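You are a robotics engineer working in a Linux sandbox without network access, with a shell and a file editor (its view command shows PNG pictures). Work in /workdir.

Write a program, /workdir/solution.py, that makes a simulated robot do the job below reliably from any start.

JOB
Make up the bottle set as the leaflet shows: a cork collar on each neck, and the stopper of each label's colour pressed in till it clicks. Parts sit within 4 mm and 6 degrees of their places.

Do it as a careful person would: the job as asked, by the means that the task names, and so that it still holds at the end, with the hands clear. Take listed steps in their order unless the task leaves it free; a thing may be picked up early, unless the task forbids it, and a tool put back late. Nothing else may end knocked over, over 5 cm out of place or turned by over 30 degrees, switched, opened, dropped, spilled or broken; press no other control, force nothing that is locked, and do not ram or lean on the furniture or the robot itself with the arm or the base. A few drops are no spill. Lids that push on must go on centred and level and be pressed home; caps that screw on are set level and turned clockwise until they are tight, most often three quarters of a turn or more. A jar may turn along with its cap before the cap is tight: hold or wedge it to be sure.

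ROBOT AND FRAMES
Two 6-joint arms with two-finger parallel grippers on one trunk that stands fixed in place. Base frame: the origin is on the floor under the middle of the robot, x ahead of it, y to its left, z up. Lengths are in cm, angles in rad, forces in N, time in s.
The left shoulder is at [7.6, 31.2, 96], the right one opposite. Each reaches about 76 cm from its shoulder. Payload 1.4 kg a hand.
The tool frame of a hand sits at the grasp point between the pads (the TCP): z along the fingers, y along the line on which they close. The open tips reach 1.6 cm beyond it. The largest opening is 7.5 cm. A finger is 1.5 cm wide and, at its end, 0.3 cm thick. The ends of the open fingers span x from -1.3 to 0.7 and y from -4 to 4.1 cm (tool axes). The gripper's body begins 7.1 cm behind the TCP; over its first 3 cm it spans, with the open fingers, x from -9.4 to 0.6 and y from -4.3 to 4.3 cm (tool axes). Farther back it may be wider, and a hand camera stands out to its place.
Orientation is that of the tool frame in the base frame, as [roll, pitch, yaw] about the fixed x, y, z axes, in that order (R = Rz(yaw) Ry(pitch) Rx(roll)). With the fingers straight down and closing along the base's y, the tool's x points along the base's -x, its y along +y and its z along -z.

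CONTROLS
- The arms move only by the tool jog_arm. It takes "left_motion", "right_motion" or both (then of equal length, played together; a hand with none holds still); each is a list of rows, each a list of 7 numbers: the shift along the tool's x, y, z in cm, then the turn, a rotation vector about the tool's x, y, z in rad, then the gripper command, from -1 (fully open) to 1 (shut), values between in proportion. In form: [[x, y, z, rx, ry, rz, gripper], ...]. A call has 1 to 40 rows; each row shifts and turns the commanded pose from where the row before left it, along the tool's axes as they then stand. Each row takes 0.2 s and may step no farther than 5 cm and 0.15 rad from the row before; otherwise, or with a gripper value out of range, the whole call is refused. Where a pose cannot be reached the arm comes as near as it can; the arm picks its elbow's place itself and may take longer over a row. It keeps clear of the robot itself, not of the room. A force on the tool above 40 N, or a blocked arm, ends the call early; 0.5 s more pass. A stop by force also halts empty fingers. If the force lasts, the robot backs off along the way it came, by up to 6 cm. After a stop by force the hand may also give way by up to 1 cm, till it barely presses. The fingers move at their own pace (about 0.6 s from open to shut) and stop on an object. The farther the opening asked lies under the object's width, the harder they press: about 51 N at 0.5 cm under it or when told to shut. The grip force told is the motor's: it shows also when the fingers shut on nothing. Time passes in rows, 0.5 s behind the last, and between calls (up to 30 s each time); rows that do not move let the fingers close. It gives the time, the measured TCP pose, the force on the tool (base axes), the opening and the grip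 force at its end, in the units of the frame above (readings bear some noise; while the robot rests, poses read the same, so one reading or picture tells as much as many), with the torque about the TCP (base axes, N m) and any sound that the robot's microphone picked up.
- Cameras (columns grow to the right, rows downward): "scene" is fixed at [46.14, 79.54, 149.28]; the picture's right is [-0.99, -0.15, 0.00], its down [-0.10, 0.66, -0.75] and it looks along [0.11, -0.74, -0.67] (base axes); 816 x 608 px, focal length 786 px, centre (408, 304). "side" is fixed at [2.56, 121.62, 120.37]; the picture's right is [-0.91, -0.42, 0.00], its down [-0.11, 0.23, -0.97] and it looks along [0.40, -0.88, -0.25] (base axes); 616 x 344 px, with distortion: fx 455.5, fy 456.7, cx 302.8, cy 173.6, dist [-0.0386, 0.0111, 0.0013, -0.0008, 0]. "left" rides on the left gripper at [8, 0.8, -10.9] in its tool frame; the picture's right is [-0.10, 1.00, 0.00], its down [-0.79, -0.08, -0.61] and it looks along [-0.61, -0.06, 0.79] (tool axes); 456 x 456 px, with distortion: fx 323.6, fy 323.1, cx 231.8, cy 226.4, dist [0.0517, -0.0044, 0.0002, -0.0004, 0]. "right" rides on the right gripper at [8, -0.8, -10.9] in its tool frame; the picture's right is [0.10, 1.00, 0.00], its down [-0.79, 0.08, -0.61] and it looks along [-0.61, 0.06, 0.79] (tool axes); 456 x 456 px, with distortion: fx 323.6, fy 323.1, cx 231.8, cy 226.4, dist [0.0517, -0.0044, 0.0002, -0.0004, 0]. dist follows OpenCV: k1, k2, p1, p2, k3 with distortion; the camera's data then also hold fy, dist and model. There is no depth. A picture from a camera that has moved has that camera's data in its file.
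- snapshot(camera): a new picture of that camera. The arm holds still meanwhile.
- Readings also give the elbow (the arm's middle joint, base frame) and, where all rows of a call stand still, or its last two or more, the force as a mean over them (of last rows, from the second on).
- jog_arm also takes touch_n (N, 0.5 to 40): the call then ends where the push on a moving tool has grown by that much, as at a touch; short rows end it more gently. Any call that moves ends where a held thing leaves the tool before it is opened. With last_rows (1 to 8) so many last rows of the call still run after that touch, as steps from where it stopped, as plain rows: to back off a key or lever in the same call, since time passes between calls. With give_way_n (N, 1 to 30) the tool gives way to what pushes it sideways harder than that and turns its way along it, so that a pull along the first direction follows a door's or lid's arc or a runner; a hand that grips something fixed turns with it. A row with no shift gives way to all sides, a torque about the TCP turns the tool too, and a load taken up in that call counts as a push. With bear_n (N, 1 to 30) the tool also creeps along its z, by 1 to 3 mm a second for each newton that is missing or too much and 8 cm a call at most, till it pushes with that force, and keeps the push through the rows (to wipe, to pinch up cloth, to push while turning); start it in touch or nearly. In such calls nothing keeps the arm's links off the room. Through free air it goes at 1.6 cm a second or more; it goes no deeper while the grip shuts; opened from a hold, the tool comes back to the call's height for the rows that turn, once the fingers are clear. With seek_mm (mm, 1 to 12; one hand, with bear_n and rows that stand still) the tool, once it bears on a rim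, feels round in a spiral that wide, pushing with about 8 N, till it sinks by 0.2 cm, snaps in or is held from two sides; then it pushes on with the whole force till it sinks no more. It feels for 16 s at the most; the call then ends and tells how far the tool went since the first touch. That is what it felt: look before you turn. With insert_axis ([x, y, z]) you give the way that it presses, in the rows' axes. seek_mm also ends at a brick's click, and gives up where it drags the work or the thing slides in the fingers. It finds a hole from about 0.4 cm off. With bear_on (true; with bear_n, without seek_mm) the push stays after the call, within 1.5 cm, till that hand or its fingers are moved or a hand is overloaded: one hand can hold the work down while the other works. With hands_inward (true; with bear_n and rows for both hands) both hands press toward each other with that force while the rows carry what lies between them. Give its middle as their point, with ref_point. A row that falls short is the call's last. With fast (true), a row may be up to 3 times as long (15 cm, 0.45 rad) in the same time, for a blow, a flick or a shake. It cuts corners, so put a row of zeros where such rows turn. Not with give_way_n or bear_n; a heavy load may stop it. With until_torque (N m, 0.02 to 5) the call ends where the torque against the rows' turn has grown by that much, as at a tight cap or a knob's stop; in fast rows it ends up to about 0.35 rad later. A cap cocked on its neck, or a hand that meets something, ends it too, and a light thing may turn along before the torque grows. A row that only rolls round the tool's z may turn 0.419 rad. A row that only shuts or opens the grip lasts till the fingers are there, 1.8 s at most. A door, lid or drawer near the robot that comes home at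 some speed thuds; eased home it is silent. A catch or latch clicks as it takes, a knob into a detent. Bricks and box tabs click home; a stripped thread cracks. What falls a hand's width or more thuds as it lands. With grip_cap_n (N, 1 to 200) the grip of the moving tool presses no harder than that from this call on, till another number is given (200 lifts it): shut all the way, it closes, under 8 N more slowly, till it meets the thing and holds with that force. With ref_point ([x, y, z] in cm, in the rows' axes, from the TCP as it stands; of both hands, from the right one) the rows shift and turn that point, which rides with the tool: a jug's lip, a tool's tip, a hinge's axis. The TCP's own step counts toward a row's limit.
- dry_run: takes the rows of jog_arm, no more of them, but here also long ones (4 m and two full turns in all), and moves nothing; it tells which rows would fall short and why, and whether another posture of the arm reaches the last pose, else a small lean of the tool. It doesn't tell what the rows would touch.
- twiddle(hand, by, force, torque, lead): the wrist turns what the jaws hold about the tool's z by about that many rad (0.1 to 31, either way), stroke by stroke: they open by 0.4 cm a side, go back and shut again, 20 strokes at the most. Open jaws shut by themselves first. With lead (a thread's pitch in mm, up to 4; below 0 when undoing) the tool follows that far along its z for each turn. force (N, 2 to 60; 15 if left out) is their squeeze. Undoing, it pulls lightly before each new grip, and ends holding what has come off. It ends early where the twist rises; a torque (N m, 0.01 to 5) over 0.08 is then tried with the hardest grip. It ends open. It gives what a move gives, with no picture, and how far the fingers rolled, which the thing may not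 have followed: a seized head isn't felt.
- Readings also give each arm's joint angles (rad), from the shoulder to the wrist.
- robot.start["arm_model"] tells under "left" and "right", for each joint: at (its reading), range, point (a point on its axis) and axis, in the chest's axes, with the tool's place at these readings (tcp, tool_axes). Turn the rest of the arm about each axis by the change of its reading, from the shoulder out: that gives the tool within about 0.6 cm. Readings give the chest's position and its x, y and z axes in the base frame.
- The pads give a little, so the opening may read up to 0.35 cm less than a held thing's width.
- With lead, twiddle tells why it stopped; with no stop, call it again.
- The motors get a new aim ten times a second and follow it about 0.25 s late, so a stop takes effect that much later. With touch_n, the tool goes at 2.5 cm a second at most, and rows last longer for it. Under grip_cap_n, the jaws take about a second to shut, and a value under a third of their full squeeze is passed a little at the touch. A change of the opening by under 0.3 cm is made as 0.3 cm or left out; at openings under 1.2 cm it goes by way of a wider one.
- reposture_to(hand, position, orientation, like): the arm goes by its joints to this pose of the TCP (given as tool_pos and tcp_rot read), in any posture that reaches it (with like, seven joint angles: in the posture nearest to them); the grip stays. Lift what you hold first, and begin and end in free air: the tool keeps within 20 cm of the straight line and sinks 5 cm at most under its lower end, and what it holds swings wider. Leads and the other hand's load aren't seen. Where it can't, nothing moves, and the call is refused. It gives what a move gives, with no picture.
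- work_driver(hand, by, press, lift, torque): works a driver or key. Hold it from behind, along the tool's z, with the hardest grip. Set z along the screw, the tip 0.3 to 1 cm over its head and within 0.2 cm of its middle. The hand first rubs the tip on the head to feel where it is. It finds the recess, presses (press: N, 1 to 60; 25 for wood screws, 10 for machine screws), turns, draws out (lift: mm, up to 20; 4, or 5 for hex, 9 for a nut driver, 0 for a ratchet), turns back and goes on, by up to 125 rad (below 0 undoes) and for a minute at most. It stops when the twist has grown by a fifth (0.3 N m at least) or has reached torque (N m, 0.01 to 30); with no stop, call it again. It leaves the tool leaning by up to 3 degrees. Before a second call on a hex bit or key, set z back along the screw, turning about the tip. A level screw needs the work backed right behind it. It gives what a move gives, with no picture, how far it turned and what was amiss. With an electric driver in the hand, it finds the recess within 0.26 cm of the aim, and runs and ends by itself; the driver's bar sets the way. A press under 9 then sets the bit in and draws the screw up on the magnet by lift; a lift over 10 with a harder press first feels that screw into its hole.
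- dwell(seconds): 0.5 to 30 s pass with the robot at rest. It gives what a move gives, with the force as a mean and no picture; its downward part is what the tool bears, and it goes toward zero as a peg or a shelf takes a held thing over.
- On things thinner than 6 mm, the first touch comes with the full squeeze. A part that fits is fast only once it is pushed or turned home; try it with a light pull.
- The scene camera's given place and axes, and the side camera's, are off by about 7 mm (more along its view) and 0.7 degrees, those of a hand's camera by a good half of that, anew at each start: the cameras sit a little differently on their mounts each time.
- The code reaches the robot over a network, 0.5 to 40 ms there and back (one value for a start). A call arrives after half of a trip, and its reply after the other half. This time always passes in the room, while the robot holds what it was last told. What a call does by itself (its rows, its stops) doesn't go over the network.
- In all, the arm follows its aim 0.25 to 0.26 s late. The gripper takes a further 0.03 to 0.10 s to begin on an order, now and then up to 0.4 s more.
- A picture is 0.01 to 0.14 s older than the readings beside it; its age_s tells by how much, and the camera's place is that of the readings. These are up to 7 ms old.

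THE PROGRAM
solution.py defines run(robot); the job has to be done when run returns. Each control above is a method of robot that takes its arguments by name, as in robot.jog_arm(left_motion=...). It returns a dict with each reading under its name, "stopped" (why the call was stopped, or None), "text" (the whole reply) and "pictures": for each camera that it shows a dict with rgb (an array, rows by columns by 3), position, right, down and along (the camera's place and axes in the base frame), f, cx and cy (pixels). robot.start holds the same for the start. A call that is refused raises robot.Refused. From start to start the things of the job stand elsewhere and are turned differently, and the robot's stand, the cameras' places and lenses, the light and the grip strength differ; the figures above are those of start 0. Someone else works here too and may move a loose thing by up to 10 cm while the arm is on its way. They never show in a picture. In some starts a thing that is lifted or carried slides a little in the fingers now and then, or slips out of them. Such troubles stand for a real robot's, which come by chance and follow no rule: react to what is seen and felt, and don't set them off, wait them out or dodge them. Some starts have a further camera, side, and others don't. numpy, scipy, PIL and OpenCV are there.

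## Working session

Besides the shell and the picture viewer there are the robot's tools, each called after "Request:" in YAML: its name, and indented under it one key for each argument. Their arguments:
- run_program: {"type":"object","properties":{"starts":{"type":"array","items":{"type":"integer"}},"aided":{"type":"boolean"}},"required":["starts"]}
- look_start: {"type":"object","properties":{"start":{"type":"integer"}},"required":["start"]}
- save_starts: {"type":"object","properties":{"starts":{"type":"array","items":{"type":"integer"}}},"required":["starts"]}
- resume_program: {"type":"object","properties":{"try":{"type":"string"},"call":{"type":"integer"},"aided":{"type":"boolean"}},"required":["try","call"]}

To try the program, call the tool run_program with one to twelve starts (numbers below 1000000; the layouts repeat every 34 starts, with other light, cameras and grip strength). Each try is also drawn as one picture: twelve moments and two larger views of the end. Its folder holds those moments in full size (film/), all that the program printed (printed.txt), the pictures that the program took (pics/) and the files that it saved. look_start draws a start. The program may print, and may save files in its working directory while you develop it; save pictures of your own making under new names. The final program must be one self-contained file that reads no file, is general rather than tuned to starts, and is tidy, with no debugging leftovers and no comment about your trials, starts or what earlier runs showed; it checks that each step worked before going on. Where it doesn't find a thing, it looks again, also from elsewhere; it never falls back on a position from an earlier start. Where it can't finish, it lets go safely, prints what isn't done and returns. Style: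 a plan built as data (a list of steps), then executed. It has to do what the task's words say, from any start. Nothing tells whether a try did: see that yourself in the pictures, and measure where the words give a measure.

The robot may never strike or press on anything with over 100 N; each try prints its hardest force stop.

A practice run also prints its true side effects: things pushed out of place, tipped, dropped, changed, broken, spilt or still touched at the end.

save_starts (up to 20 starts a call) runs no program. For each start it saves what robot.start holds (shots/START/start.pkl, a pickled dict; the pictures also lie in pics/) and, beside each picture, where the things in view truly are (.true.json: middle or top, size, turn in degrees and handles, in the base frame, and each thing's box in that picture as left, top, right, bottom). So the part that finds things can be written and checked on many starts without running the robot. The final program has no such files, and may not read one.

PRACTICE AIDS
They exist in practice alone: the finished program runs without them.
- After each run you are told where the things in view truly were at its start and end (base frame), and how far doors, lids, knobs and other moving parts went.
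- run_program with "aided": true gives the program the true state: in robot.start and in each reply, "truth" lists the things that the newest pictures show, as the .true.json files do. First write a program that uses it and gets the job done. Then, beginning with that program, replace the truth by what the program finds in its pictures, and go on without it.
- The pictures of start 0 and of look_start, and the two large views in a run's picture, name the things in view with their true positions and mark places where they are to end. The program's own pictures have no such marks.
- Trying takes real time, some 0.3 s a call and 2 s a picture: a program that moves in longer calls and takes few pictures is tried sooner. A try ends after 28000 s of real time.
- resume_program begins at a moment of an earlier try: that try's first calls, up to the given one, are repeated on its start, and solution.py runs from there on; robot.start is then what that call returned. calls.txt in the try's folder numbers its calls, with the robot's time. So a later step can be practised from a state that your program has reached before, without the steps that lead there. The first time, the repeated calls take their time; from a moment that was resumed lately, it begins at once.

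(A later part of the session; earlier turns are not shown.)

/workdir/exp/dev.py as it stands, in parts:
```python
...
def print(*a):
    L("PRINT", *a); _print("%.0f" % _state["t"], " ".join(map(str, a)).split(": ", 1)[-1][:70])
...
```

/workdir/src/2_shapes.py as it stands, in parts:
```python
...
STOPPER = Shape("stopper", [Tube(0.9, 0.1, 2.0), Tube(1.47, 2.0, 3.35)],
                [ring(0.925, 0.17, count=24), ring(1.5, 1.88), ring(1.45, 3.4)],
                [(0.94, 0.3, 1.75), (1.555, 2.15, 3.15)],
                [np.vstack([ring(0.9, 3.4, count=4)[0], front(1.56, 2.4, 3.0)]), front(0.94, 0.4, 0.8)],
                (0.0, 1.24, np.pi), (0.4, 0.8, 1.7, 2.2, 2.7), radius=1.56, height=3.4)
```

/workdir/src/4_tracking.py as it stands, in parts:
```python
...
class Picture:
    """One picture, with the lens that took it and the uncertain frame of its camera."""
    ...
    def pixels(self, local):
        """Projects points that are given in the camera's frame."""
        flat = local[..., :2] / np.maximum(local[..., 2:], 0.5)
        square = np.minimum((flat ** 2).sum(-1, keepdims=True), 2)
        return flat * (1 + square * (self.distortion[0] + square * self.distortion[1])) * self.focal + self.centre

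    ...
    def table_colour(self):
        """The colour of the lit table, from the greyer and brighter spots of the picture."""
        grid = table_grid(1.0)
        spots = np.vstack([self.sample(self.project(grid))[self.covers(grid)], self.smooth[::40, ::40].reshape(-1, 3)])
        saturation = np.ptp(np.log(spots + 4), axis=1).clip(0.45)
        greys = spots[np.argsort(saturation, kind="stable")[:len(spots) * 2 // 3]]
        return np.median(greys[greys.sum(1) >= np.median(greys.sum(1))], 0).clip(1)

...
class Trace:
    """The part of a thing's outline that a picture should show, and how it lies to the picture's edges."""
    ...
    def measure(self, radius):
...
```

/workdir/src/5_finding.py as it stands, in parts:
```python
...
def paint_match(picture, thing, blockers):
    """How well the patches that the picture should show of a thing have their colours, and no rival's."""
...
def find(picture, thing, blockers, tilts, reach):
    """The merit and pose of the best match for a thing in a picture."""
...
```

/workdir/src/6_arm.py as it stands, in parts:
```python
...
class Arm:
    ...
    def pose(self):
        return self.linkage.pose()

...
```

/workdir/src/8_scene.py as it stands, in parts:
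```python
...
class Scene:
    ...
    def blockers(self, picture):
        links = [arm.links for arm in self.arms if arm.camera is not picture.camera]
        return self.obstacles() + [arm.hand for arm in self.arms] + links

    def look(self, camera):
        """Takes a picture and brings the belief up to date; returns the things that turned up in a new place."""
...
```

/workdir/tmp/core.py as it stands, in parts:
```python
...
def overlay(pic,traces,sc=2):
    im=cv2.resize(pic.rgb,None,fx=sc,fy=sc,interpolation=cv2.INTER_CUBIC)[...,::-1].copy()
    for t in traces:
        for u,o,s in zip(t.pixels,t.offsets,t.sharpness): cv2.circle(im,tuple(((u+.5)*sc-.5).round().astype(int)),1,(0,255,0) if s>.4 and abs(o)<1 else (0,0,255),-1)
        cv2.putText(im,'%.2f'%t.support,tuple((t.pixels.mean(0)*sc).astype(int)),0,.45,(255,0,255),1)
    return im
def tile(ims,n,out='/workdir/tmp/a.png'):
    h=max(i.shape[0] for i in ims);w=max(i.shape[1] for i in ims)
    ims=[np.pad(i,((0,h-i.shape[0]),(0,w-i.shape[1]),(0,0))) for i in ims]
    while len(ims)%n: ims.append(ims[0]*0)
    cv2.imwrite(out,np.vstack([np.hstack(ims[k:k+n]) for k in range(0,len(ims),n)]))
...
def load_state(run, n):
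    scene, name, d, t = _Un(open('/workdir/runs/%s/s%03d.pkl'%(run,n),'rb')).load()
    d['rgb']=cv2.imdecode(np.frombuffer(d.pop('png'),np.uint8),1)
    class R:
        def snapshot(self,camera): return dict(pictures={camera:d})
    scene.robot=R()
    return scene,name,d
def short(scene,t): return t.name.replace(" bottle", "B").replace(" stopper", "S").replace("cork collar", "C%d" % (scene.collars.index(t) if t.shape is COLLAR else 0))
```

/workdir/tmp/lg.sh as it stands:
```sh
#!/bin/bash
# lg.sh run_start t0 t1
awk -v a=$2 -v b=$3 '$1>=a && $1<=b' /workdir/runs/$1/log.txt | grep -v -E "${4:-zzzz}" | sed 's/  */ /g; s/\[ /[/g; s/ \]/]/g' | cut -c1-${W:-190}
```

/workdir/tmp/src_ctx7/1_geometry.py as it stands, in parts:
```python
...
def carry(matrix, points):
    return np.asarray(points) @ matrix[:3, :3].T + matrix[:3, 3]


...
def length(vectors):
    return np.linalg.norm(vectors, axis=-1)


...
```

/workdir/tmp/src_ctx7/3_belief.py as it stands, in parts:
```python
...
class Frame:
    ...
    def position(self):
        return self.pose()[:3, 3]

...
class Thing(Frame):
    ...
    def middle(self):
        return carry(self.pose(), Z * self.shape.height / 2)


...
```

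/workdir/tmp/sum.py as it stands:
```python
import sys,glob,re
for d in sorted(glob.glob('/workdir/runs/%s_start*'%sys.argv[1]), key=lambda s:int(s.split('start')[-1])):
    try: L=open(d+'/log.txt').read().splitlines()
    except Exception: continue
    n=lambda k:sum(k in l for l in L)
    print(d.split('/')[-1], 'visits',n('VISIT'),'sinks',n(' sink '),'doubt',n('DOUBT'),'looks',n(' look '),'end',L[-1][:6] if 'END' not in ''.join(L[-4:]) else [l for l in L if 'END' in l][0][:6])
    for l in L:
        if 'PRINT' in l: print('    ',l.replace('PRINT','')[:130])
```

```bash
cd /workdir; python3 tmp/sum.py 024; W=200 tmp/lg.sh 024_start46 395 560 'glide|miss|hold'
```

```text
024_start27 visits 28 sinks 14 doubt 2 looks 96 end  638.2
024_start46 visits 26 sinks 17 doubt 12 looks 96 end  725.7
      418.9  press the yellow stopper into the clear bottle: the yellow stopper is not to be seen
      446.6  press the yellow stopper into the clear bottle: the yellow stopper is not to be seen
024_start47 visits 24 sinks 12 doubt 0 looks 81 end  555.5
024_start48 visits 24 sinks 12 doubt 3 looks 82 end  573.2
024_start49 visits 26 sinks 12 doubt 1 looks 88 end  597.8
024_start50 visits 26 sinks 12 doubt 2 looks 86 end  605.3
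      107.3  stand the blue bottle in its hole: the blue bottle slipped from the left hand
      459.7  press the white stopper into the blue bottle: the white stopper is not to be seen
024_start56 visits 26 sinks 12 doubt 4 looks 92 end  647.4
024_start60 visits 24 sinks 12 doubt 3 looks 82 end  541.5
 406.9 VISIT press the yellow stopper into the clear bottle right take pitch 45 cost 2.2 drop 0.0 open 5.3 ahead -0.0 lean 0 at [43.27 -15.1 74.82] q [0.69 1.03 1.32 1.03 1.96 -1.08] cpu 89
 418.9 DOUBT -1 [0.69 1.02 1.31 1.06 1.96 -1.08]
 418.9 PRINT press the yellow stopper into the clear bottle: the yellow stopper is not to be seen
 422.7 set_opening off F [2.3 2.3 3.4] c-q [-9 -11 10 10 5 6] arg 6.3 w 6.33
 423.9 set_opening off F [-5.4 -3.9 2.7] c-q [-2 17 -8 -19 17 -11] arg 5.32 w 5.3
 431.0 VISIT press the yellow stopper into the clear bottle right take pitch 45 cost 2.2 drop 0.0 open 5.3 ahead -0.0 lean 0 at [43.21 -15.09 74.82] q [0.69 1.03 1.31 1.04 1.96 -1.07] cpu 101
 446.6 DOUBT -1 [0.7 1.02 1.31 1.05 1.96 -1.07]
 446.6 PRINT press the yellow stopper into the clear bottle: the yellow stopper is not to be seen
 450.4 set_opening off F [1.9 0.5 1.4] c-q [-6 -9 6 8 6 7] arg 6.3 w 6.33
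 451.5 set_opening off F [-5.2 -3.3 1.6] c-q [-7 18 -11 -14 14 -14] arg 5.32 w 5.3
 467.8 VISIT press the yellow stopper into the clear bottle left take pitch -20 cost 1.5 drop 0.0 open 5.3 ahead 0.0 lean 0 at [43.19 -15.08 74.82] q [0.74 0.91 1.64 -0.2 1.09 -0.33] cpu 112
 479.2 set_opening off F [0.5 -1.4 2.] c-q [-2 19 15 -12 -11 -8] arg 0 w 3.05
 481.7 VISIT press the yellow stopper into the clear bottle left held pitch -20 cost 0.7 drop 0.0 open 5.3 ahead -0.0 lean 0 at [53.19 10.04 84.13] q [0.57 0.85 1.15 1.04 1.86 -1.85] cpu 113
 487.3 look 70 left yellowS:0.58 brownB:0.73 blueB:0.82 clearB:0.46 C0:0.91 C2:0.75 C3:0.70 
 489.0 look 71 left yellowS:0.56 C0:0.58 
 498.6 line_up off [0.09 0.02 2.73] F [-1.7 1.5 -1.2] c-q [8 -2 -2 9 1 1] w 3.05
 500.6 sink off [-0.09 0.07 1.66] F [-3.2 2.1 2.3] c-q [3 39 -1 0 -2 -1] w 3.05
 501.9 lean_to off [-0.01 0.11 1.58] F [-1.1 1.4 5.6] c-q [2 51 7 8 -32 -2] w 3.05
 503.3 lean_to off [0. 0.12 1.67] F [-4.4 3.3 -1.3] c-q [1 0 -2 0 -3 0] w 3.05
 503.3 DOUBT 1 [0.57 0.85 1.07 1.13 1.88 -1.85]
 504.6 look 72 left yellowS:0.55 blueB:0.86 C0:0.71 
 511.3 line_up off [0.04 -0.01 2.14] F [0.6 0.5 -0.7] c-q [8 -3 -1 -1 0 0] w 3.05
 513.2 sink off [-0. 0.2 1.63] F [-7.1 5.5 1.7] c-q [4 37 -1 -1 -10 -2] w 3.05
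 514.6 lean_to off [0.03 0.13 1.57] F [-4.4 3.4 4.6] c-q [2 48 9 3 -39 0] w 3.05
 515.9 lean_to off [0.06 0.14 1.69] F [-3.1 1.3 -1.5] c-q [0 2 -5 3 -4 -2] w 3.05
 515.9 DOUBT 1 [0.58 0.86 1.06 1.13 1.89 -1.85]
 517.2 look 73 left yellowS:0.54 C0:0.64 
 525.5 line_up off [-0.24 0.02 1.79] F [1.8 0.3 0.8] c-q [7 -2 -3 -2 0 0] w 3.05
 527.5 sink off [-0.2 0.21 1.61] F [-8.3 5.1 2.1] c-q [4 36 -2 0 -10 0] w 3.05
 528.8 lean_to off [-0.21 0.18 1.57] F [-3.4 2.5 5.7] c-q [3 51 5 5 -32 2] w 3.05
 530.1 lean_to off [-0.21 0.12 1.66] F [-3.6 2.5 -0.1] c-q [0 -2 3 -4 -3 -3] w 3.05
 530.1 DOUBT 1 [0.57 0.84 1.08 1.13 1.88 -1.85]
 531.6 look 74 left yellowS:0.54 C0:0.61 
 541.3 line_up off [0.24 0.06 1.82] F [2.2 -0.5 -0.4] c-q [7 -4 1 -3 1 -1] w 3.05
 543.3 sink off [0.59 0.14 1.79] F [-7.1 5. 2.2] c-q [3 31 10 2 -15 0] w 3.05
 544.6 lean_to off [0.72 0.12 1.73] F [2.2 -1.6 6.7] c-q [3 45 16 15 -39 0] w 3.05
 545.9 lean_to off [0.8 0.22 1.81] F [-4.7 2. -2.2] c-q [2 -2 1 -1 -4 0] w 3.05
 545.9 DOUBT 1 [0.57 0.85 1.08 1.09 1.9 -1.85]
 547.3 look 75 left yellowS:0.55 C0:0.44 
 549.4 line_up off [0.08 0.13 1.87] F [1.2 -0.8 -0.8] c-q [5 0 -5 17 -3 1] w 3.05
 551.3 sink off [0.11 0.27 1.76] F [-6.1 2.5 3.1] c-q [3 39 -3 2 -10 0] w 3.05
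 552.6 lean_to off [0.27 0.2 1.71] F [-4.6 3. 5.4] c-q [1 50 7 12 -41 -1] w 3.05
 554.0 lean_to off [0.31 0.31 1.79] F [-1.6 1.8 -0.3] c-q [1 -1 0 -2 -5 0] w 3.05
 554.0 DOUBT 1 [0.58 0.84 1.11 1.08 1.92 -1.85]
 555.3 look 76 left yellowS:0.58 C0:0.61 
```

```bash
cd /workdir; W=200 tmp/lg.sh 024_start50 440 490 'glide|miss|hold'; W=200 tmp/lg.sh 024_start50 95 135 'miss|hold'; cat tmp/ov.py
```

```text
 440.0 lean_to off [-0.03 -0.1 -0.04] F [-1.4 -1.5 3.4] c-q [2 32 18 22 -4 6] w 2.99
 441.4 lean_to off [-0.06 -0.12 -0.16] F [4.5 5.5 12.8] c-q [2 69 30 48 -2 6] w 2.99
 442.7 right ['heard: snap'] None
 442.7 lean_to off [0.03 -0.22 -0.44] F [-0.4 -1.2 14.5] c-q [1 103 43 72 -2 6] w 2.99
 444.0 lean_to off [0.03 0. -0.13] F [-0.9 -0.2 -1.5] c-q [3 -4 -15 8 -4 7] w 2.99
 445.4 lean_to off F [-0.4 0.1 0.] c-q [0 -2 -3 1 -2 0] w 2.99
 446.7 set_opening off F [-0.4 0. -0.8] c-q [0 -1 -4 1 -2 0] arg 5.32 w 5.29
 448.5 look 65 right stand:0.79 blueB:0.74 clearB:0.64 blackS:0.65 yellowS:0.72 C2:0.64 C3:0.74 
 454.3 VISIT press the white stopper into the blue bottle left take pitch 15 cost 0.0 drop 0.0 open 5.3 ahead -0.0 lean 0 at [29.26 -14.16 74.] q [1.08 0.99 1.17 0.74 1.55 0.08] cpu 89
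 459.7 DOUBT 1 [1.09 0.69 1.07 1.14 1.54 0.08]
 459.7 look 66 left whiteS:0.51! 
 459.7 PRINT press the white stopper into the blue bottle: the white stopper is not to be seen
 463.9 set_opening off F [-3.3 6.7 -2.8] c-q [-1 18 -16 -15 -4 2] arg 5.32 w 5.26
 465.0 set_opening off F [3.2 0.2 1.7] c-q [-16 -13 15 4 6 0] arg 5.32 w 5.29
 481.9 VISIT press the white stopper into the blue bottle left take pitch 15 cost 0.0 drop 0.0 open 5.3 ahead -0.0 lean 0 at [29.24 -14.16 74.] q [1.08 0.99 1.17 0.74 1.55 0.08] cpu 95
 487.5 DOUBT 1 [1.08 0.68 1.07 1.14 1.55 0.08]
 487.5 look 68 left whiteS:0.51 
 100.1 look 12 left blueB:0.75 
 102.7 glide err [-0.1 -0.06 -0.15] 0.4deg F [-0.3 1. 2.2]
 102.7 look 13 left blueB:0.75 
 104.1 glide err [0.01 -0.14 -0.11] 0.2deg F [0.6 0.4 2.7]
 105.5 set_opening off F [0.6 1.9 3.9] c-q [6 19 11 -11 -12 -10] arg 0 w 4.03
 107.3 TEXT t: 107.3 | left_tool_pos: [36.79, 52.88, 90.98] | left_tcp_rot: [-3.131, 0.263, -2.59] | left_contact_force: [1.7, -0.5, -2.8] | left_torque: [0.09, -0.04, 0.02] | left_gripper_width: 2.38
 107.3 left [] stopped in row 5 (left hand): the held thing left the tool; the commanded pose is now the measured one
 107.3 PRINT stand the blue bottle in its hole: the blue bottle slipped from the left hand
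 108.6 set_opening off F [0.4 -0.9 0.2] c-q [-1 -2 0 -2 0 -1] arg 5.0 w 4.97
 110.2 glide err [0.01 -0.05 0.08] 0.5deg F [-0.2 -1.3 -3.9]
 111.3 set_opening off F [0.3 0.7 -0.6] c-q [-1 7 2 10 7 11] arg 7.5 w 7.49
 114.0 look 14 left stand:0.82 brownB:0.83 NEW blueB[35.93 53. 79.6]
 116.8 VISIT stand the blue bottle in its hole left take pitch 15 cost 0.0 drop 0.0 open 6.4 ahead 0.0 lean 0 at [35.91 52.96 74.] q [-0.65 0.52 1.9 0.48 1.59 0.09] cpu 41
 120.7 look 16 left blueB:0.77 
 123.3 glide err [-0.11 0.27 -0.01] 0.3deg F [0.4 -0.8 3.2]
 123.3 look 17 left blueB:0.70 
 124.7 glide err [-0.06 0.25 0.02] 0.2deg F [0.1 0.5 2.1]
 126.1 set_opening off F [-1.1 0.7 3.6] c-q [7 14 15 -14 -8 10] arg 0 w 4.1
 128.4 glide err [0.12 -0.19 -0.08] 0.4deg F [-0.5 1.4 -3.4]
 128.4 look 18 left blueB:0.77 
 128.4 VISIT stand the blue bottle in its hole left held pitch 15 cost 0.0 drop 0.0 open 6.4 ahead -0.2 lean 0 at [41.78 18.42 74.8] q [0.31 0.51 1.88 0.52 1.62 0.29] cpu 41
import sys,cv2,numpy as np,glob
d='/workdir/runs/'+sys.argv[1]
ims=[cv2.imread('%s/o%03d.jpg'%(d,int(k))) for k in sys.argv[2:]]
n=1 if len(ims)==1 else 2 if len(ims)<=4 else 3
h=max(i.shape[0] for i in ims);w=max(i.shape[1] for i in ims)
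ims=[np.pad(i,((0,h-i.shape[0]),(0,w-i.shape[1]),(0,0))) for i in ims]
while len(ims)%n: ims.append(ims[0]*0)
M=np.vstack([np.hstack(ims[k:k+n]) for k in range(0,len(ims),n)]);s=min(1,1300/M.shape[1])
cv2.imwrite('/workdir/tmp/a.png',cv2.resize(M,None,fx=s,fy=s,interpolation=cv2.INTER_AREA))
```

```bash
cd /workdir; W=200 tmp/lg.sh 024_start46 406 470 'miss|set_op'; echo; W=200 tmp/lg.sh 024_start46 470 600 'glide|miss|lean_to'
```

```text
 406.9 VISIT press the yellow stopper into the clear bottle right take pitch 45 cost 2.2 drop 0.0 open 5.3 ahead -0.0 lean 0 at [43.27 -15.1 74.82] q [0.69 1.03 1.32 1.03 1.96 -1.08] cpu 89
 413.5 look 61 right holder:0.96 whiteS:0.46 yellowS:0.47 
 418.9 glide err [-0.03 0.28 0.06] 0.4deg F [-6.3 -4.5 2.3]
 418.9 DOUBT -1 [0.69 1.02 1.31 1.06 1.96 -1.08]
 418.9 look 62 right holder:0.94 yellowS:0.23! 
 418.9 PRINT press the yellow stopper into the clear bottle: the yellow stopper is not to be seen
 426.2 glide err [0.21 -0.35 -0.29] 0.7deg F [-0.7 -0.8 -3.7]
 431.0 look 63 right holder:0.85 brownB:0.75 redS:0.68 blackS:0.67 whiteS:0.49 yellowS:0.38 C2:0.79 
 431.0 VISIT press the yellow stopper into the clear bottle right take pitch 45 cost 2.2 drop 0.0 open 5.3 ahead -0.0 lean 0 at [43.21 -15.09 74.82] q [0.69 1.03 1.31 1.04 1.96 -1.07] cpu 101
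 441.3 look 64 right holder:0.96 whiteS:0.56 yellowS:0.49 
 446.6 glide err [-0.15 0.39 -0.05] 0.5deg F [-5.1 -4.1 2.5]
 446.6 DOUBT -1 [0.7 1.02 1.31 1.05 1.96 -1.07]
 446.6 look 65 right holder:0.94 yellowS:0.25! 
 446.6 PRINT press the yellow stopper into the clear bottle: the yellow stopper is not to be seen
 453.9 glide err [0.12 -0.13 -0.13] 0.4deg F [-0.4 -1. -2.9]
 458.6 look 66 right holder:0.85 brownB:0.74 redS:0.71 blackS:0.66 whiteS:0.49 yellowS:0.39 C2:0.77 
 467.8 VISIT press the yellow stopper into the clear bottle left take pitch -20 cost 1.5 drop 0.0 open 5.3 ahead 0.0 lean 0 at [43.19 -15.08 74.82] q [0.74 0.91 1.64 -0.2 1.09 -0.33] cpu 112

 473.6 look 67 left holder:0.97 redS:0.75 whiteS:0.85 
 476.2 look 68 left holder:0.60 redS:0.60 whiteS:0.68 yellowS:0.54 
 479.2 set_opening off F [0.5 -1.4 2.] c-q [-2 19 15 -12 -11 -8] arg 0 w 3.05
 481.7 look 69 left yellowS:0.53 holder:0.96 redS:0.74 whiteS:0.85 
 481.7 hold [0.07 0.04 0.7] pitch -20.1 w 3.05
 481.7 VISIT press the yellow stopper into the clear bottle left held pitch -20 cost 0.7 drop 0.0 open 5.3 ahead -0.0 lean 0 at [53.19 10.04 84.13] q [0.57 0.85 1.15 1.04 1.86 -1.85] cpu 113
 487.3 look 70 left yellowS:0.58 brownB:0.73 blueB:0.82 clearB:0.46 C0:0.91 C2:0.75 C3:0.70 
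 487.3 hold [0.06 0.04 0.73] pitch -20.5 w 3.05
 489.0 look 71 left yellowS:0.56 C0:0.58 
 489.0 hold [0.04 0.05 0.76] pitch -20.7 w 3.05
 498.6 line_up off [0.09 0.02 2.73] F [-1.7 1.5 -1.2] c-q [8 -2 -2 9 1 1] w 3.05
 500.6 sink off [-0.09 0.07 1.66] F [-3.2 2.1 2.3] c-q [3 39 -1 0 -2 -1] w 3.05
 503.3 DOUBT 1 [0.57 0.85 1.07 1.13 1.88 -1.85]
 504.6 look 72 left yellowS:0.55 blueB:0.86 C0:0.71 
 504.6 hold [0.03 0.05 0.78] pitch -20.8 w 3.05
 511.3 line_up off [0.04 -0.01 2.14] F [0.6 0.5 -0.7] c-q [8 -3 -1 -1 0 0] w 3.05
 513.2 sink off [-0. 0.2 1.63] F [-7.1 5.5 1.7] c-q [4 37 -1 -1 -10 -2] w 3.05
 515.9 DOUBT 1 [0.58 0.86 1.06 1.13 1.89 -1.85]
 517.2 look 73 left yellowS:0.54 C0:0.64 
 517.2 hold [0.03 0.05 0.79] pitch -21.2 w 3.05
 525.5 line_up off [-0.24 0.02 1.79] F [1.8 0.3 0.8] c-q [7 -2 -3 -2 0 0] w 3.05
 527.5 sink off [-0.2 0.21 1.61] F [-8.3 5.1 2.1] c-q [4 36 -2 0 -10 0] w 3.05
 530.1 DOUBT 1 [0.57 0.84 1.08 1.13 1.88 -1.85]
 531.6 look 74 left yellowS:0.54 C0:0.61 
 531.6 hold [0.05 0.06 0.79] pitch -22.0 w 3.05
 541.3 line_up off [0.24 0.06 1.82] F [2.2 -0.5 -0.4] c-q [7 -4 1 -3 1 -1] w 3.05
 543.3 sink off [0.59 0.14 1.79] F [-7.1 5. 2.2] c-q [3 31 10 2 -15 0] w 3.05
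 545.9 DOUBT 1 [0.57 0.85 1.08 1.09 1.9 -1.85]
 547.3 look 75 left yellowS:0.55 C0:0.44 
 547.3 hold [0.06 0.07 0.76] pitch -22.5 w 3.05
 549.4 line_up off [0.08 0.13 1.87] F [1.2 -0.8 -0.8] c-q [5 0 -5 17 -3 1] w 3.05
 551.3 sink off [0.11 0.27 1.76] F [-6.1 2.5 3.1] c-q [3 39 -3 2 -10 0] w 3.05
 554.0 DOUBT 1 [0.58 0.84 1.11 1.08 1.92 -1.85]
 555.3 look 76 left yellowS:0.58 C0:0.61 
 555.3 hold [0.07 0.07 0.76] pitch -22.9 w 3.05
 563.5 line_up off [0.04 -0.27 1.88] F [2.5 -1.6 -0.4] c-q [5 -1 -4 20 0 2] w 3.05
 565.5 sink off [-0.14 -0.21 0.85] F [-4.9 3.9 1.6] c-q [3 22 -4 2 -1 0] w 3.05
 572.3 left ['heard: snap'] None
 576.3 set_opening off F [-2.6 2. -1.] c-q [-2 -1 -4 0 0 0] arg 5.32 w 5.35
 578.1 look 77 left stand:0.81 blackS:0.70 yellowS:0.65 C0:0.81 
 586.9 VISIT press the white stopper into the blue bottle right take pitch 35 cost 0.0 drop 0.0 open 5.3 ahead -0.0 lean 0 at [54.12 -21.41 74.] q [0.17 0.74 1.77 0.07 1.56 0.01] cpu 119
 590.6 look 78 right whiteS:0.77 
 593.4 look 79 right whiteS:0.83 
 596.1 set_opening off F [-5.7 -2. 2.3] c-q [6 19 -17 -12 9 11] arg 0 w 3.0
 598.7 look 80 right whiteS:0.86 
 598.7 hold [0.15 0.02 0.81] pitch 35.3 w 3.0
 598.7 VISIT press the white stopper into the blue bottle right held pitch 35 cost 0.2 drop 0.0 open 5.3 ahead -0.2 lean 0 at [45.79 11.49 84.12] q [0.78 0.88 1.06 0.62 1.51 -0.04] cpu 120
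```

```bash
cd /workdir; python3 tmp/ov.py 024_start46 61 62 68 69 70 71
```

```text
(no output)
```

View /workdir/tmp/a.png

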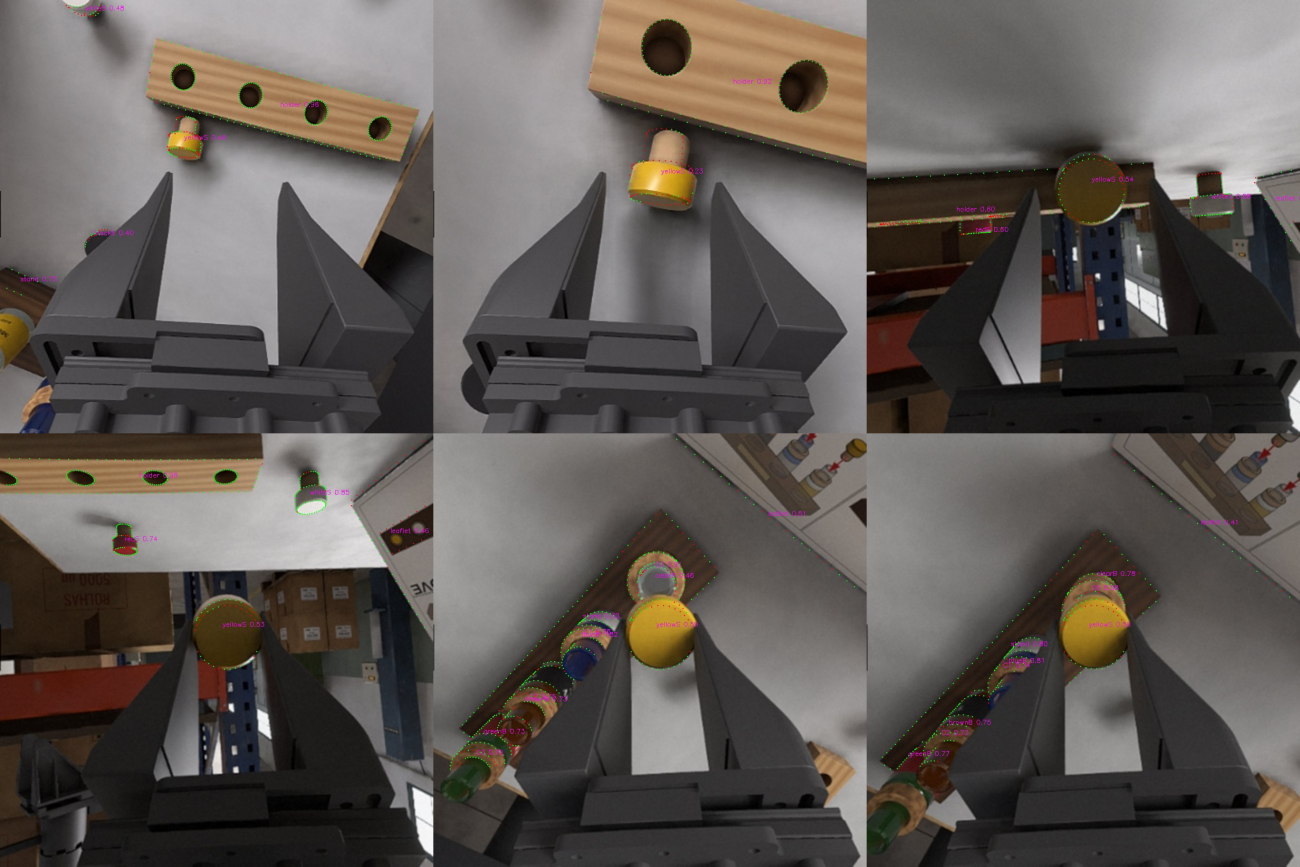

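```bash
cd /workdir; export OMP_NUM_THREADS=1 OPENBLAS_NUM_THREADS=1; cat tmp/core.py; grep -n "yellowS" runs/024_start46/log.txt | head -30 | cut -c1-220
```

```text
import glob,pickle,sys,time
for f in sorted(glob.glob('/workdir/src/[0-9]_*.py')): exec(compile(open(f).read(),f,'exec'))
np.set_printoptions(precision=3,suppress=True,linewidth=170)
allt=pickle.load(open('/workdir/tmp/allt.pkl','rb'))
def overlay(pic,traces,sc=2):
    im=cv2.resize(pic.rgb,None,fx=sc,fy=sc,interpolation=cv2.INTER_CUBIC)[...,::-1].copy()
    for t in traces:
        for u,o,s in zip(t.pixels,t.offsets,t.sharpness): cv2.circle(im,tuple(((u+.5)*sc-.5).round().astype(int)),1,(0,255,0) if s>.4 and abs(o)<1 else (0,0,255),-1)
        cv2.putText(im,'%.2f'%t.support,tuple((t.pixels.mean(0)*sc).astype(int)),0,.45,(255,0,255),1)
    return im
def tile(ims,n,out='/workdir/tmp/a.png'):
    h=max(i.shape[0] for i in ims);w=max(i.shape[1] for i in ims)
    ims=[np.pad(i,((0,h-i.shape[0]),(0,w-i.shape[1]),(0,0))) for i in ims]
    while len(ims)%n: ims.append(ims[0]*0)
    cv2.imwrite(out,np.vstack([np.hstack(ims[k:k+n]) for k in range(0,len(ims),n)]))
def shape_of(n): return STAND if 'stand' in n else HOLDER if 'holder' in n else BOTTLE if 'l bottle' in n else COLLAR if 'collar' in n else STOPPER if 'l stopper' in n else None
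def true_pose(t): return pose(t['centre'][:2]+[74],turn(Z*np.radians(t['yaw']+(90 if 'holder' in t['name'] else 0))))
class _Un(pickle.Unpickler):
    def persistent_load(self, k): return None if k=='None' else globals()[k]
def load_state(run, n):
    scene, name, d, t = _Un(open('/workdir/runs/%s/s%03d.pkl'%(run,n),'rb')).load()
    d['rgb']=cv2.imdecode(np.frombuffer(d.pop('png'),np.uint8),1)
    class R:
        def snapshot(self,camera): return dict(pictures={camera:d})
    scene.robot=R()
    return scene,name,d
def short(scene,t): return t.name.replace(" bottle", "B").replace(" stopper", "S").replace("cork collar", "C%d" % (scene.collars.index(t) if t.shape is COLLAR else 0))
9:  57.8 look 9 left stand:0.89 holder:0.80 blackS:0.60 whiteS:0.82 C0:0.73 C1:0.82 C2:0.87 NEW yellowS[ 42.65 -13.52  75.37]tilt71
10:  70.2 look 10 right stand:0.95 holder:0.84 redS:0.71 blackS:0.78 whiteS:0.61 yellowS:0.66 C0:0.75 C1:0.90 C2:0.83 C3:0.79 
11:  70.2 SURVEY plate 1.91 stand yaw -11 stand[42.06 12.22]*7 holder[ 35.16 -19.12]*6 leaflet[62.94 -5.36]*1 greenB[52.75 28.41]*6 brownB[29.04 31.1 ]*2 blueB[39.85 50.9 ]*4 clearB[59.3  37.17]*4 redS[ 33.9  -33.93]*4 b
47: 127.2 look 20 left blueB:0.77 greenB:0.93 blackS:0.77 whiteS:0.85 yellowS:0.65 C1:0.72 C2:0.85 
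61: 144.4 look 22 left blueB:0.77 clearB:0.65 blackS:0.76 whiteS:0.85 yellowS:0.73 C1:0.72 C2:0.82 
72: 160.7 look 26 left brownB:0.76 greenB:0.94 blackS:0.66 whiteS:0.83 yellowS:0.58 C1:0.78 C2:0.87 C3:0.80 NEW yellowS[ 42.98 -13.5   75.37]tilt71
75: 165.6 look 27 left brownB:0.82 blackS:0.81 whiteS:0.79 yellowS:0.73 C1:0.76 C2:0.79 
86: 178.7 look 28 left greenB:0.93 brownB:0.78 blueB:0.70 clearB:0.53 blackS:0.78 whiteS:0.83 yellowS:0.69 C1:0.79 C2:0.87 NEW yellowS[ 43.01 -13.5   75.37]tilt71
97: 196.5 look 32 left greenB:0.77 stand:0.74 holder:0.94 redS:0.50 yellowS:0.65 C0:0.70 C2:0.80 C3:0.88 
100: 199.4 look 33 left greenB:0.80 stand:0.69 yellowS:0.52 C3:0.78 
112: 215.7 look 35 left stand:0.56 holder:0.95 greenB:0.81 brownB:0.73 blueB:0.76 clearB:0.50 blackS:0.75 yellowS:0.58 C3:0.89 
164: 314.6 look 48 left holder:0.91 redS:0.69 blackS:0.64 whiteS:0.87 yellowS:0.47 C2:0.72 C3:0.75 
166: 322.1 look 49 left blackS:0.65 whiteS:0.70 yellowS:0.57 C2:0.78 
170: 330.2 look 50 left C2:0.74 holder:0.91 redS:0.75 blackS:0.73 yellowS:0.49 C3:0.76 
174: 336.9 look 51 left C2:0.69 brownB:0.72 blackS:0.86 whiteS:0.78 yellowS:0.63 
178: 339.3 look 52 left C2:0.71 brownB:0.72 blueB:0.62 blackS:0.85 whiteS:0.81 yellowS:0.65 
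189: 355.8 look 53 left brownB:0.81 blueB:0.78 clearB:0.37 blackS:0.86 whiteS:0.81 yellowS:0.60 C0:0.74 C1:0.73 C2:0.82 
191: 361.9 look 54 left holder:0.86 redS:0.74 blackS:0.81 yellowS:0.70 C3:0.75 
197: 370.3 look 56 left C3:0.74 holder:0.84 blackS:0.77 whiteS:0.83 yellowS:0.59 
200: 376.2 look 57 left C3:0.72 stand:0.62 holder:0.96 greenB:0.80 blackS:0.85 yellowS:0.62 
203: 378.1 look 58 left C3:0.74 stand:0.63 holder:0.94 greenB:0.77 brownB:0.78 blackS:0.86 yellowS:0.62 
215: 397.6 look 60 left stand:0.51 holder:0.94 greenB:0.82 brownB:0.73 blueB:0.74 clearB:0.57 blackS:0.75 yellowS:0.63 C0:0.76 C1:0.83 C2:0.80 C3:0.78 
217: 413.5 look 61 right holder:0.96 whiteS:0.46 yellowS:0.47 
220: 418.9 look 62 right holder:0.94 yellowS:0.23! 
225: 431.0 look 63 right holder:0.85 brownB:0.75 redS:0.68 blackS:0.67 whiteS:0.49 yellowS:0.38 C2:0.79 
227: 441.3 look 64 right holder:0.96 whiteS:0.56 yellowS:0.49 
230: 446.6 look 65 right holder:0.94 yellowS:0.25! 
235: 458.6 look 66 right holder:0.85 brownB:0.74 redS:0.71 blackS:0.66 whiteS:0.49 yellowS:0.39 C2:0.77 
239: 476.2 look 68 left holder:0.60 redS:0.60 whiteS:0.68 yellowS:0.54 
243: 481.7 look 69 left yellowS:0.53 holder:0.96 redS:0.74 whiteS:0.85 
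```

```bash
cd /workdir/tmp; export OMP_NUM_THREADS=1 OPENBLAS_NUM_THREADS=1; cat > t30.py <<'EOF'
exec(open('/workdir/tmp/core.py').read())
_ex=examine
def examine(picture,thing,place,blockers):
    m,p=_ex(picture,thing,place,blockers)
    hd=lambda p:(round(np.degrees(np.arctan2(p[1,2],p[0,2]))),round(np.degrees(np.arccos(p[2,2]))))
    if 'yellow' in thing.name and m>.1: print('   ex',hd(place),'->',hd(p),carry(p,Z*1.7),'%.2f'%m)
    return m,p
ims=[]
for n in map(int,sys.argv[2:]):
    scene,name,d=load_state(sys.argv[1],n); y=scene.stoppers[3]
    p=y.pose(); print(n,'belief heading',np.degrees(np.arctan2(p[1,2],p[0,2])),y.middle(),'sd',np.sqrt(scene.belief.cov.diagonal()[y.block]))
    new=scene.look(name); p=y.pose(); print('  after',np.degrees(np.arctan2(p[1,2],p[0,2])),y.middle(),y.missed,new)
    pic=Picture(d,scene.cameras[name]); print('  paint',paint_match(pic,y,scene.blockers(pic)))
    find(pic,y,[b for b in scene.blockers(pic) if b is not y],STOPPER.tilts,15)
    tr=Trace(pic,y,scene.blockers(pic)); tr.measure(2); im=overlay(pic,[tr],4); c=(tr.pixels.mean(0)*4).astype(int).clip(200,None); ims.append(im[c[1]-200:c[1]+200,c[0]-200:c[0]+200])
tile(ims,3)
EOF
python3 t30.py 024_start46 9 26 28 61 62 63
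```

```text
9 belief heading 0.0 [0.  0.  1.7] sd [0. 0. 0. 0. 0. 0.]
   ex (0, 0) -> (0, 0) [ 42.271 -12.065  75.7  ] 0.36
   ex (90, 71) -> (97, 71) [ 42.646 -13.521  75.372] 0.50
   ex (135, 71) -> (120, 71) [ 43.062 -13.414  75.372] 0.25
   ex (-15, 71) -> (-18, 71) [ 41.909 -13.108  75.372] 0.15
   ex (150, 71) -> (149, 71) [ 43.252 -13.044  75.372] 0.22
  after 97.31202119950639 [ 42.647 -13.523  75.372] False [<__main__.Thing object at 0x7fbe44e25cd0>]
  paint 0.8215671
   ex (0, 0) -> (0, 0) [ 42.266 -12.066  75.7  ] 0.36
   ex (0, 0) -> (0, 0) [ 42.26  -12.077  75.7  ] 0.36
   ex (90, 71) -> (97, 71) [ 42.647 -13.522  75.372] 0.50
   ex (120, 71) -> (108, 71) [ 42.901 -13.531  75.372] 0.41
   ex (-15, 71) -> (-18, 71) [ 41.906 -13.105  75.372] 0.16
   ex (-45, 71) -> (-50, 71) [ 41.958 -11.738  75.372] 0.17
26 belief heading 96.74621803182174 [ 42.689 -13.497  75.372] sd [0.214 0.253 0.    0.    0.    0.018]
   ex (0, 0) -> (0, 0) [ 42.122 -11.931  75.7  ] 0.31
   ex (90, 71) -> (99, 71) [ 42.68  -13.582  75.372] 0.41
   ex (135, 71) -> (115, 71) [ 43.096 -13.443  75.372] 0.69
   ex (-15, 71) -> (-21, 71) [ 42.319 -12.523  75.372] 0.11
   ex (165, 23) -> (148, 30) [ 42.44  -11.957  75.896] 0.15
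   ex (45, 23) -> (43, 18) [ 41.988 -12.074  75.653] 0.12
   ex (90, 46) -> (98, 63) [ 42.294 -12.751  75.901] 0.22
   ex (165, 46) -> (152, 42) [ 42.688 -12.175  75.891] 0.15
   ex (90, 97) -> (100, 71) [ 42.568 -13.224  75.745] 0.44
   ex (150, 97) -> (148, 81) [ 43.212 -12.932  75.76 ] 0.13
   ex (60, 97) -> (70, 93) [ 42.342 -13.32   75.392] 0.24
   ex (165, 126) -> (163, 128) [ 44.255 -13.548  76.2  ] 0.21
   ex (105, 126) -> (105, 130) [ 42.955 -13.558  76.215] 0.29
   ex (150, 126) -> (153, 125) [ 45.404 -15.262  76.415] 0.15
   ex (120, 155) -> (103, 154) [ 43.34  -14.438  76.049] 0.26
  after 109.52931388019866 [ 42.979 -13.495  75.372] False [<__main__.Thing object at 0x7fbe44e27050>]
  paint 0.042433236
   ex (0, 0) -> (0, 0) [ 42.119 -11.928  75.7  ] 0.31
   ex (90, 71) -> (99, 71) [ 42.68  -13.58   75.372] 0.41
   ex (135, 71) -> (115, 71) [ 43.095 -13.442  75.372] 0.69
   ex (-15, 71) -> (-20, 71) [ 42.327 -12.542  75.372] 0.10
28 belief heading 109.65251230782515 [ 42.995 -13.464  75.372] sd [0.228 0.257 0.    0.    0.    0.034]
   ex (0, 0) -> (0, 0) [ 42.119 -11.924  75.7  ] 0.32
   ex (0, 0) -> (0, 0) [ 42.118 -11.94   75.7  ] 0.33
   ex (90, 71) -> (98, 71) [ 42.686 -13.578  75.372] 0.41
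   ex (135, 71) -> (118, 71) [ 43.126 -13.416  75.372] 0.61
   ex (105, 71) -> (104, 71) [ 42.862 -13.575  75.372] 0.27
   ex (-60, 71) -> (-57, 71) [ 42.174 -12.358  75.372] 0.12
   ex (60, 23) -> (49, 19) [ 42.032 -12.205  75.572] 0.11
   ex (-165, 23) -> (169, 30) [ 42.556 -11.905  75.789] 0.10
   ex (90, 46) -> (95, 64) [ 42.276 -12.807  75.932] 0.16
   ex (165, 46) -> (151, 43) [ 42.664 -12.138  75.923] 0.15
   ex (90, 97) -> (99, 70) [ 42.536 -13.24   75.692] 0.44
   ex (120, 97) -> (122, 90) [ 43.052 -13.734  75.605] 0.24
   ex (60, 97) -> (63, 84) [ 42.34  -13.283  75.561] 0.27
   ex (165, 126) -> (158, 125) [ 44.106 -13.533  76.166] 0.23
   ex (105, 126) -> (105, 129) [ 42.895 -13.407  76.318] 0.27
   ex (-120, 126) -> (-121, 110) [ 45.586 -14.614  76.375] 0.12
   ex (-105, 155) -> (-91, 145) [ 45.263 -15.13   76.54 ] 0.25
  after 110.53140831832637 [ 43.007 -13.496  75.372] False [<__main__.Thing object at 0x7fbe44e27ad0>]
  paint 0.010845914
   ex (0, 0) -> (0, 0) [ 42.12  -11.934  75.7  ] 0.32
   ex (0, 0) -> (0, 0) [ 42.116 -11.937  75.7  ] 0.33
   ex (90, 71) -> (98, 71) [ 42.685 -13.577  75.372] 0.40
   ex (135, 71) -> (118, 71) [ 43.131 -13.407  75.372] 0.60
   ex (105, 71) -> (104, 71) [ 42.857 -13.575  75.372] 0.25
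61 belief heading 104.2948835181841 [ 42.872 -13.539  75.372] sd [0.201 0.25  0.    0.    0.    0.009]
   ex (0, 0) -> (0, 0) [ 42.48  -12.894  75.7  ] 0.13
   ex (0, 0) -> (0, 0) [ 42.343 -12.383  75.7  ] 0.13
   ex (0, 0) -> (0, 0) [ 42.423 -12.536  75.7  ] 0.10
   ex (90, 71) -> (96, 71) [ 42.581 -13.479  75.372] 0.61
   ex (135, 71) -> (118, 71) [ 42.954 -13.41   75.372] 0.16
   ex (60, 71) -> (60, 71) [ 43.2   -13.6    75.372] 0.11
   ex (105, 71) -> (96, 71) [ 42.582 -13.481  75.372] 0.61
   ex (105, 46) -> (98, 56) [ 42.509 -13.151  75.891] 0.16
   ex (90, 97) -> (92, 89) [ 42.635 -13.928  75.491] 0.45
   ex (90, 126) -> (88, 130) [ 42.585 -13.53   75.879] 0.21
   ex (60, 155) -> (86, 141) [ 42.554 -13.572  76.249] 0.12
   ex (165, 155) -> (174, 154) [ 43.404 -13.908  76.163] 0.17
  after 104.22115083124419 [ 42.823 -13.539  75.372] False []
  paint 0.81369066
   ex (0, 0) -> (0, 0) [ 42.48  -12.894  75.7  ] 0.13
   ex (0, 0) -> (0, 0) [ 42.343 -12.383  75.7  ] 0.13
   ex (0, 0) -> (0, 0) [ 42.423 -12.536  75.7  ] 0.10
   ex (90, 71) -> (96, 71) [ 42.581 -13.479  75.372] 0.61
   ex (135, 71) -> (118, 71) [ 42.954 -13.41   75.372] 0.16
   ex (60, 71) -> (60, 71) [ 43.2   -13.6    75.372] 0.11
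   ex (105, 71) -> (96, 71) [ 42.582 -13.481  75.372] 0.61
62 belief heading 104.22115083124419 [ 42.823 -13.539  75.372] sd [0.2   0.25  0.    0.    0.    0.008]
   ex (90, 71) -> (95, 71) [ 42.589 -13.443  75.372] 0.49
   ex (105, 71) -> (95, 71) [ 42.59  -13.445  75.372] 0.48
   ex (60, 71) -> (80, 71) [ 42.876 -13.522  75.372] 0.12
   ex (-75, 23) -> (-72, 31) [ 42.577 -13.043  76.354] 0.11
   ex (75, 23) -> (79, 25) [ 42.52  -13.183  75.589] 0.12
   ex (180, 23) -> (153, 21) [ 42.295 -14.276  76.248] 0.10
   ex (90, 46) -> (94, 54) [ 42.618 -13.53   75.627] 0.31
   ex (-90, 46) -> (-81, 52) [ 43.303 -13.217  75.971] 0.12
   ex (105, 97) -> (96, 94) [ 42.657 -13.65   76.287] 0.33
   ex (75, 97) -> (96, 95) [ 42.709 -13.674  76.342] 0.33
   ex (120, 97) -> (118, 96) [ 42.904 -14.257  75.912] 0.14
   ex (105, 97) -> (97, 94) [ 42.66  -13.654  76.298] 0.33
   ex (150, 126) -> (168, 128) [ 43.106 -13.812  76.307] 0.11
  after 104.207655770349 [ 42.81  -13.532  75.372] True []
  paint 0.7005365
   ex (90, 71) -> (95, 71) [ 42.589 -13.443  75.372] 0.49
   ex (105, 71) -> (95, 71) [ 42.59  -13.445  75.372] 0.48
   ex (60, 71) -> (80, 71) [ 42.876 -13.522  75.372] 0.12
63 belief heading 104.207655770349 [ 42.81  -13.532  75.372] sd [0.2   0.249 0.    0.    0.    0.008]
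   ex (0, 0) -> (0, 0) [ 42.429 -13.71   75.7  ] 0.12
   ex (90, 71) -> (93, 71) [ 42.579 -13.537  75.372] 0.55
   ex (105, 71) -> (96, 71) [ 42.548 -13.52   75.372] 0.50
   ex (180, 71) -> (-177, 71) [ 42.072 -13.321  75.372] 0.15
   ex (135, 71) -> (131, 71) [ 42.871 -13.877  75.372] 0.13
   ex (135, 23) -> (138, 15) [ 42.778 -13.897  75.797] 0.16
   ex (105, 46) -> (95, 70) [ 42.391 -13.637  75.664] 0.53
   ex (-60, 46) -> (-56, 46) [ 41.768 -13.298  75.716] 0.14
   ex (75, 97) -> (81, 92) [ 42.302 -14.057  75.736] 0.34
   ex (105, 97) -> (99, 90) [ 42.182 -13.987  75.862] 0.22
   ex (105, 97) -> (109, 108) [ 42.814 -14.002  75.593] 0.13
   ex (45, 126) -> (52, 130) [ 42.009 -14.061  76.351] 0.18
   ex (75, 126) -> (62, 133) [ 42.147 -13.945  76.016] 0.15
  after 104.21093590706991 [ 42.816 -13.531  75.372] False []
  paint 0.8318951
   ex (0, 0) -> (0, 0) [ 42.429 -13.71   75.7  ] 0.12
   ex (90, 71) -> (93, 71) [ 42.579 -13.537  75.372] 0.55
   ex (105, 71) -> (96, 71) [ 42.548 -13.52   75.372] 0.50
   ex (180, 71) -> (-177, 71) [ 42.072 -13.321  75.372] 0.15
   ex (135, 71) -> (131, 71) [ 42.871 -13.877  75.372] 0.13
```

View /workdir/tmp/a.png

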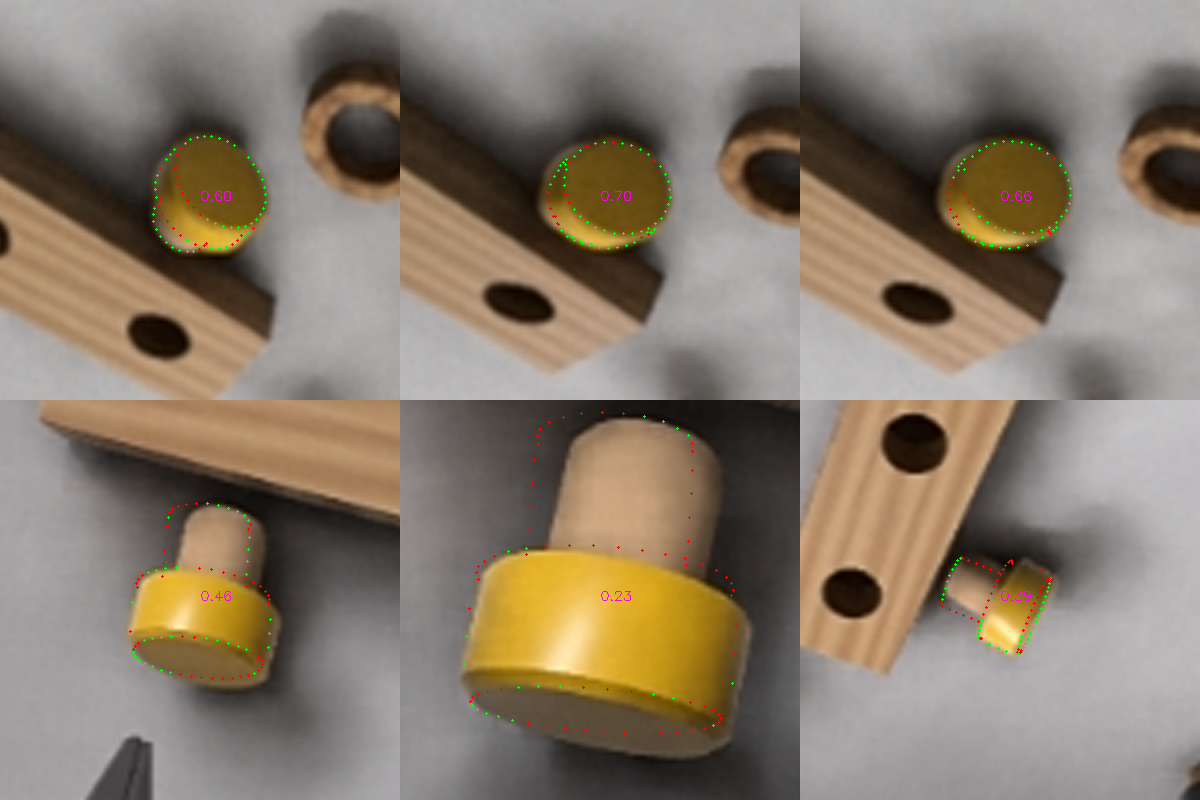

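```bash
cd /workdir/tmp; export OMP_NUM_THREADS=1 OPENBLAS_NUM_THREADS=1; cat > t31.py <<'EOF'
exec(open('/workdir/tmp/core.py').read())
ims=[]
for n in map(int,sys.argv[3:]):
    scene,name,d=load_state(sys.argv[1],n); y=[t for t in scene.things if short(scene,t)==sys.argv[2]][0]
    print(n,y.middle(),y.sightings,'sd',np.sqrt(scene.belief.cov.diagonal()[y.block]))
    new=scene.look(name); print('  after',y.middle(),y.missed,new)
    pic=Picture(d,scene.cameras[name]); print('  paint',paint_match(pic,y,scene.blockers(pic)), pic.table_colour())
    tr=Trace(pic,y,scene.blockers(pic)); tr.measure(2); print('  share',tr.share,tr.support,tr.end_on, length(pic.camera.position()-y.middle())); ims.append(overlay(pic,[tr],1.4)[:630,:630] if name!='scene' else overlay(pic,[tr],1)[:630,:630])
tile(ims,2)
EOF
sed -i 's/((u+.5)\*sc-.5)/((u+.5)*sc-.5)/' core.py; python3 t31.py 024_start50 whiteS 66 67 68 69;  W=200 ./lg.sh 024_start50 481 510 'glide|miss'
```

```text
66 [ 29.263 -14.159  75.7  ] 9 sd [0.202 0.234 0.    0.    0.    0.   ]
  after [ 29.255 -14.157  75.7  ] True []
  paint 0.024140602 [105.339  85.156  71.367]
  share 1.0 0.40713566893714653 False 29.328231140112344
67 [ 29.255 -14.157  75.7  ] 9 sd [0.202 0.234 0.    0.    0.    0.   ]
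  after [ 29.243 -14.161  75.7  ] False []
  paint 0.16930312 [203.406 189.428 179.678]
  share 1.0 0.5967341667780972 False 43.42498353367511
68 [ 29.243 -14.161  75.7  ] 10 sd [0.201 0.234 0.    0.    0.    0.   ]
  after [ 29.243 -14.155  75.7  ] False []
  paint 0.08891979 [104.351  84.72   71.01 ]
  share 1.0 0.4826991265167273 False 29.485119104273632
69 [ 29.243 -14.155  75.7  ] 10 sd [0.201 0.234 0.    0.    0.    0.   ]
  after [ 29.239 -14.154  75.7  ] False []
  paint 0.44108224 [56.803 46.098 40.617]
  share 1.0 0.5774841481093607 False 14.809429763910684
 481.9 VISIT press the white stopper into the blue bottle left take pitch 15 cost 0.0 drop 0.0 open 5.3 ahead -0.0 lean 0 at [29.24 -14.16 74.] q [1.08 0.99 1.17 0.74 1.55 0.08] cpu 95
 487.5 DOUBT 1 [1.08 0.68 1.07 1.14 1.55 0.08]
 487.5 look 68 left whiteS:0.51 
 493.0 look 69 left whiteS:0.58 
 497.7 set_opening off F [0.9 -1.3 4.6] c-q [4 28 10 -13 9 -9] arg 0 w 2.99
 500.1 look 70 left whiteS:0.63 
 500.1 hold [0.1 -0.01 0.98] pitch 14.6 w 2.99
 500.1 VISIT press the white stopper into the blue bottle left held pitch 15 cost 0.1 drop 0.0 open 5.3 ahead -0.1 lean 0 at [41.71 18.41 84.13] q [0.31 0.39 1.75 0.76 1.53 -0.05] cpu 101
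 504.1 look 71 left whiteS:0.85 holder:0.69 brownB:0.70 blueB:0.66 clearB:0.61 redS:0.60 blackS:0.69 yellowS:0.72 C0:0.56 C2:0.61 C3:0.66 
 504.1 hold [0.11 -0.01 0.95] pitch 14.5 w 2.99
 508.0 look 72 left whiteS:0.81 brownB:0.66 blueB:0.65 clearB:0.64 redS:0.48 blackS:0.67 yellowS:0.65 C0:0.64 C2:0.64 C3:0.60 
 508.0 hold [0.14 -0.01 0.93] pitch 14.9 w 2.99
```

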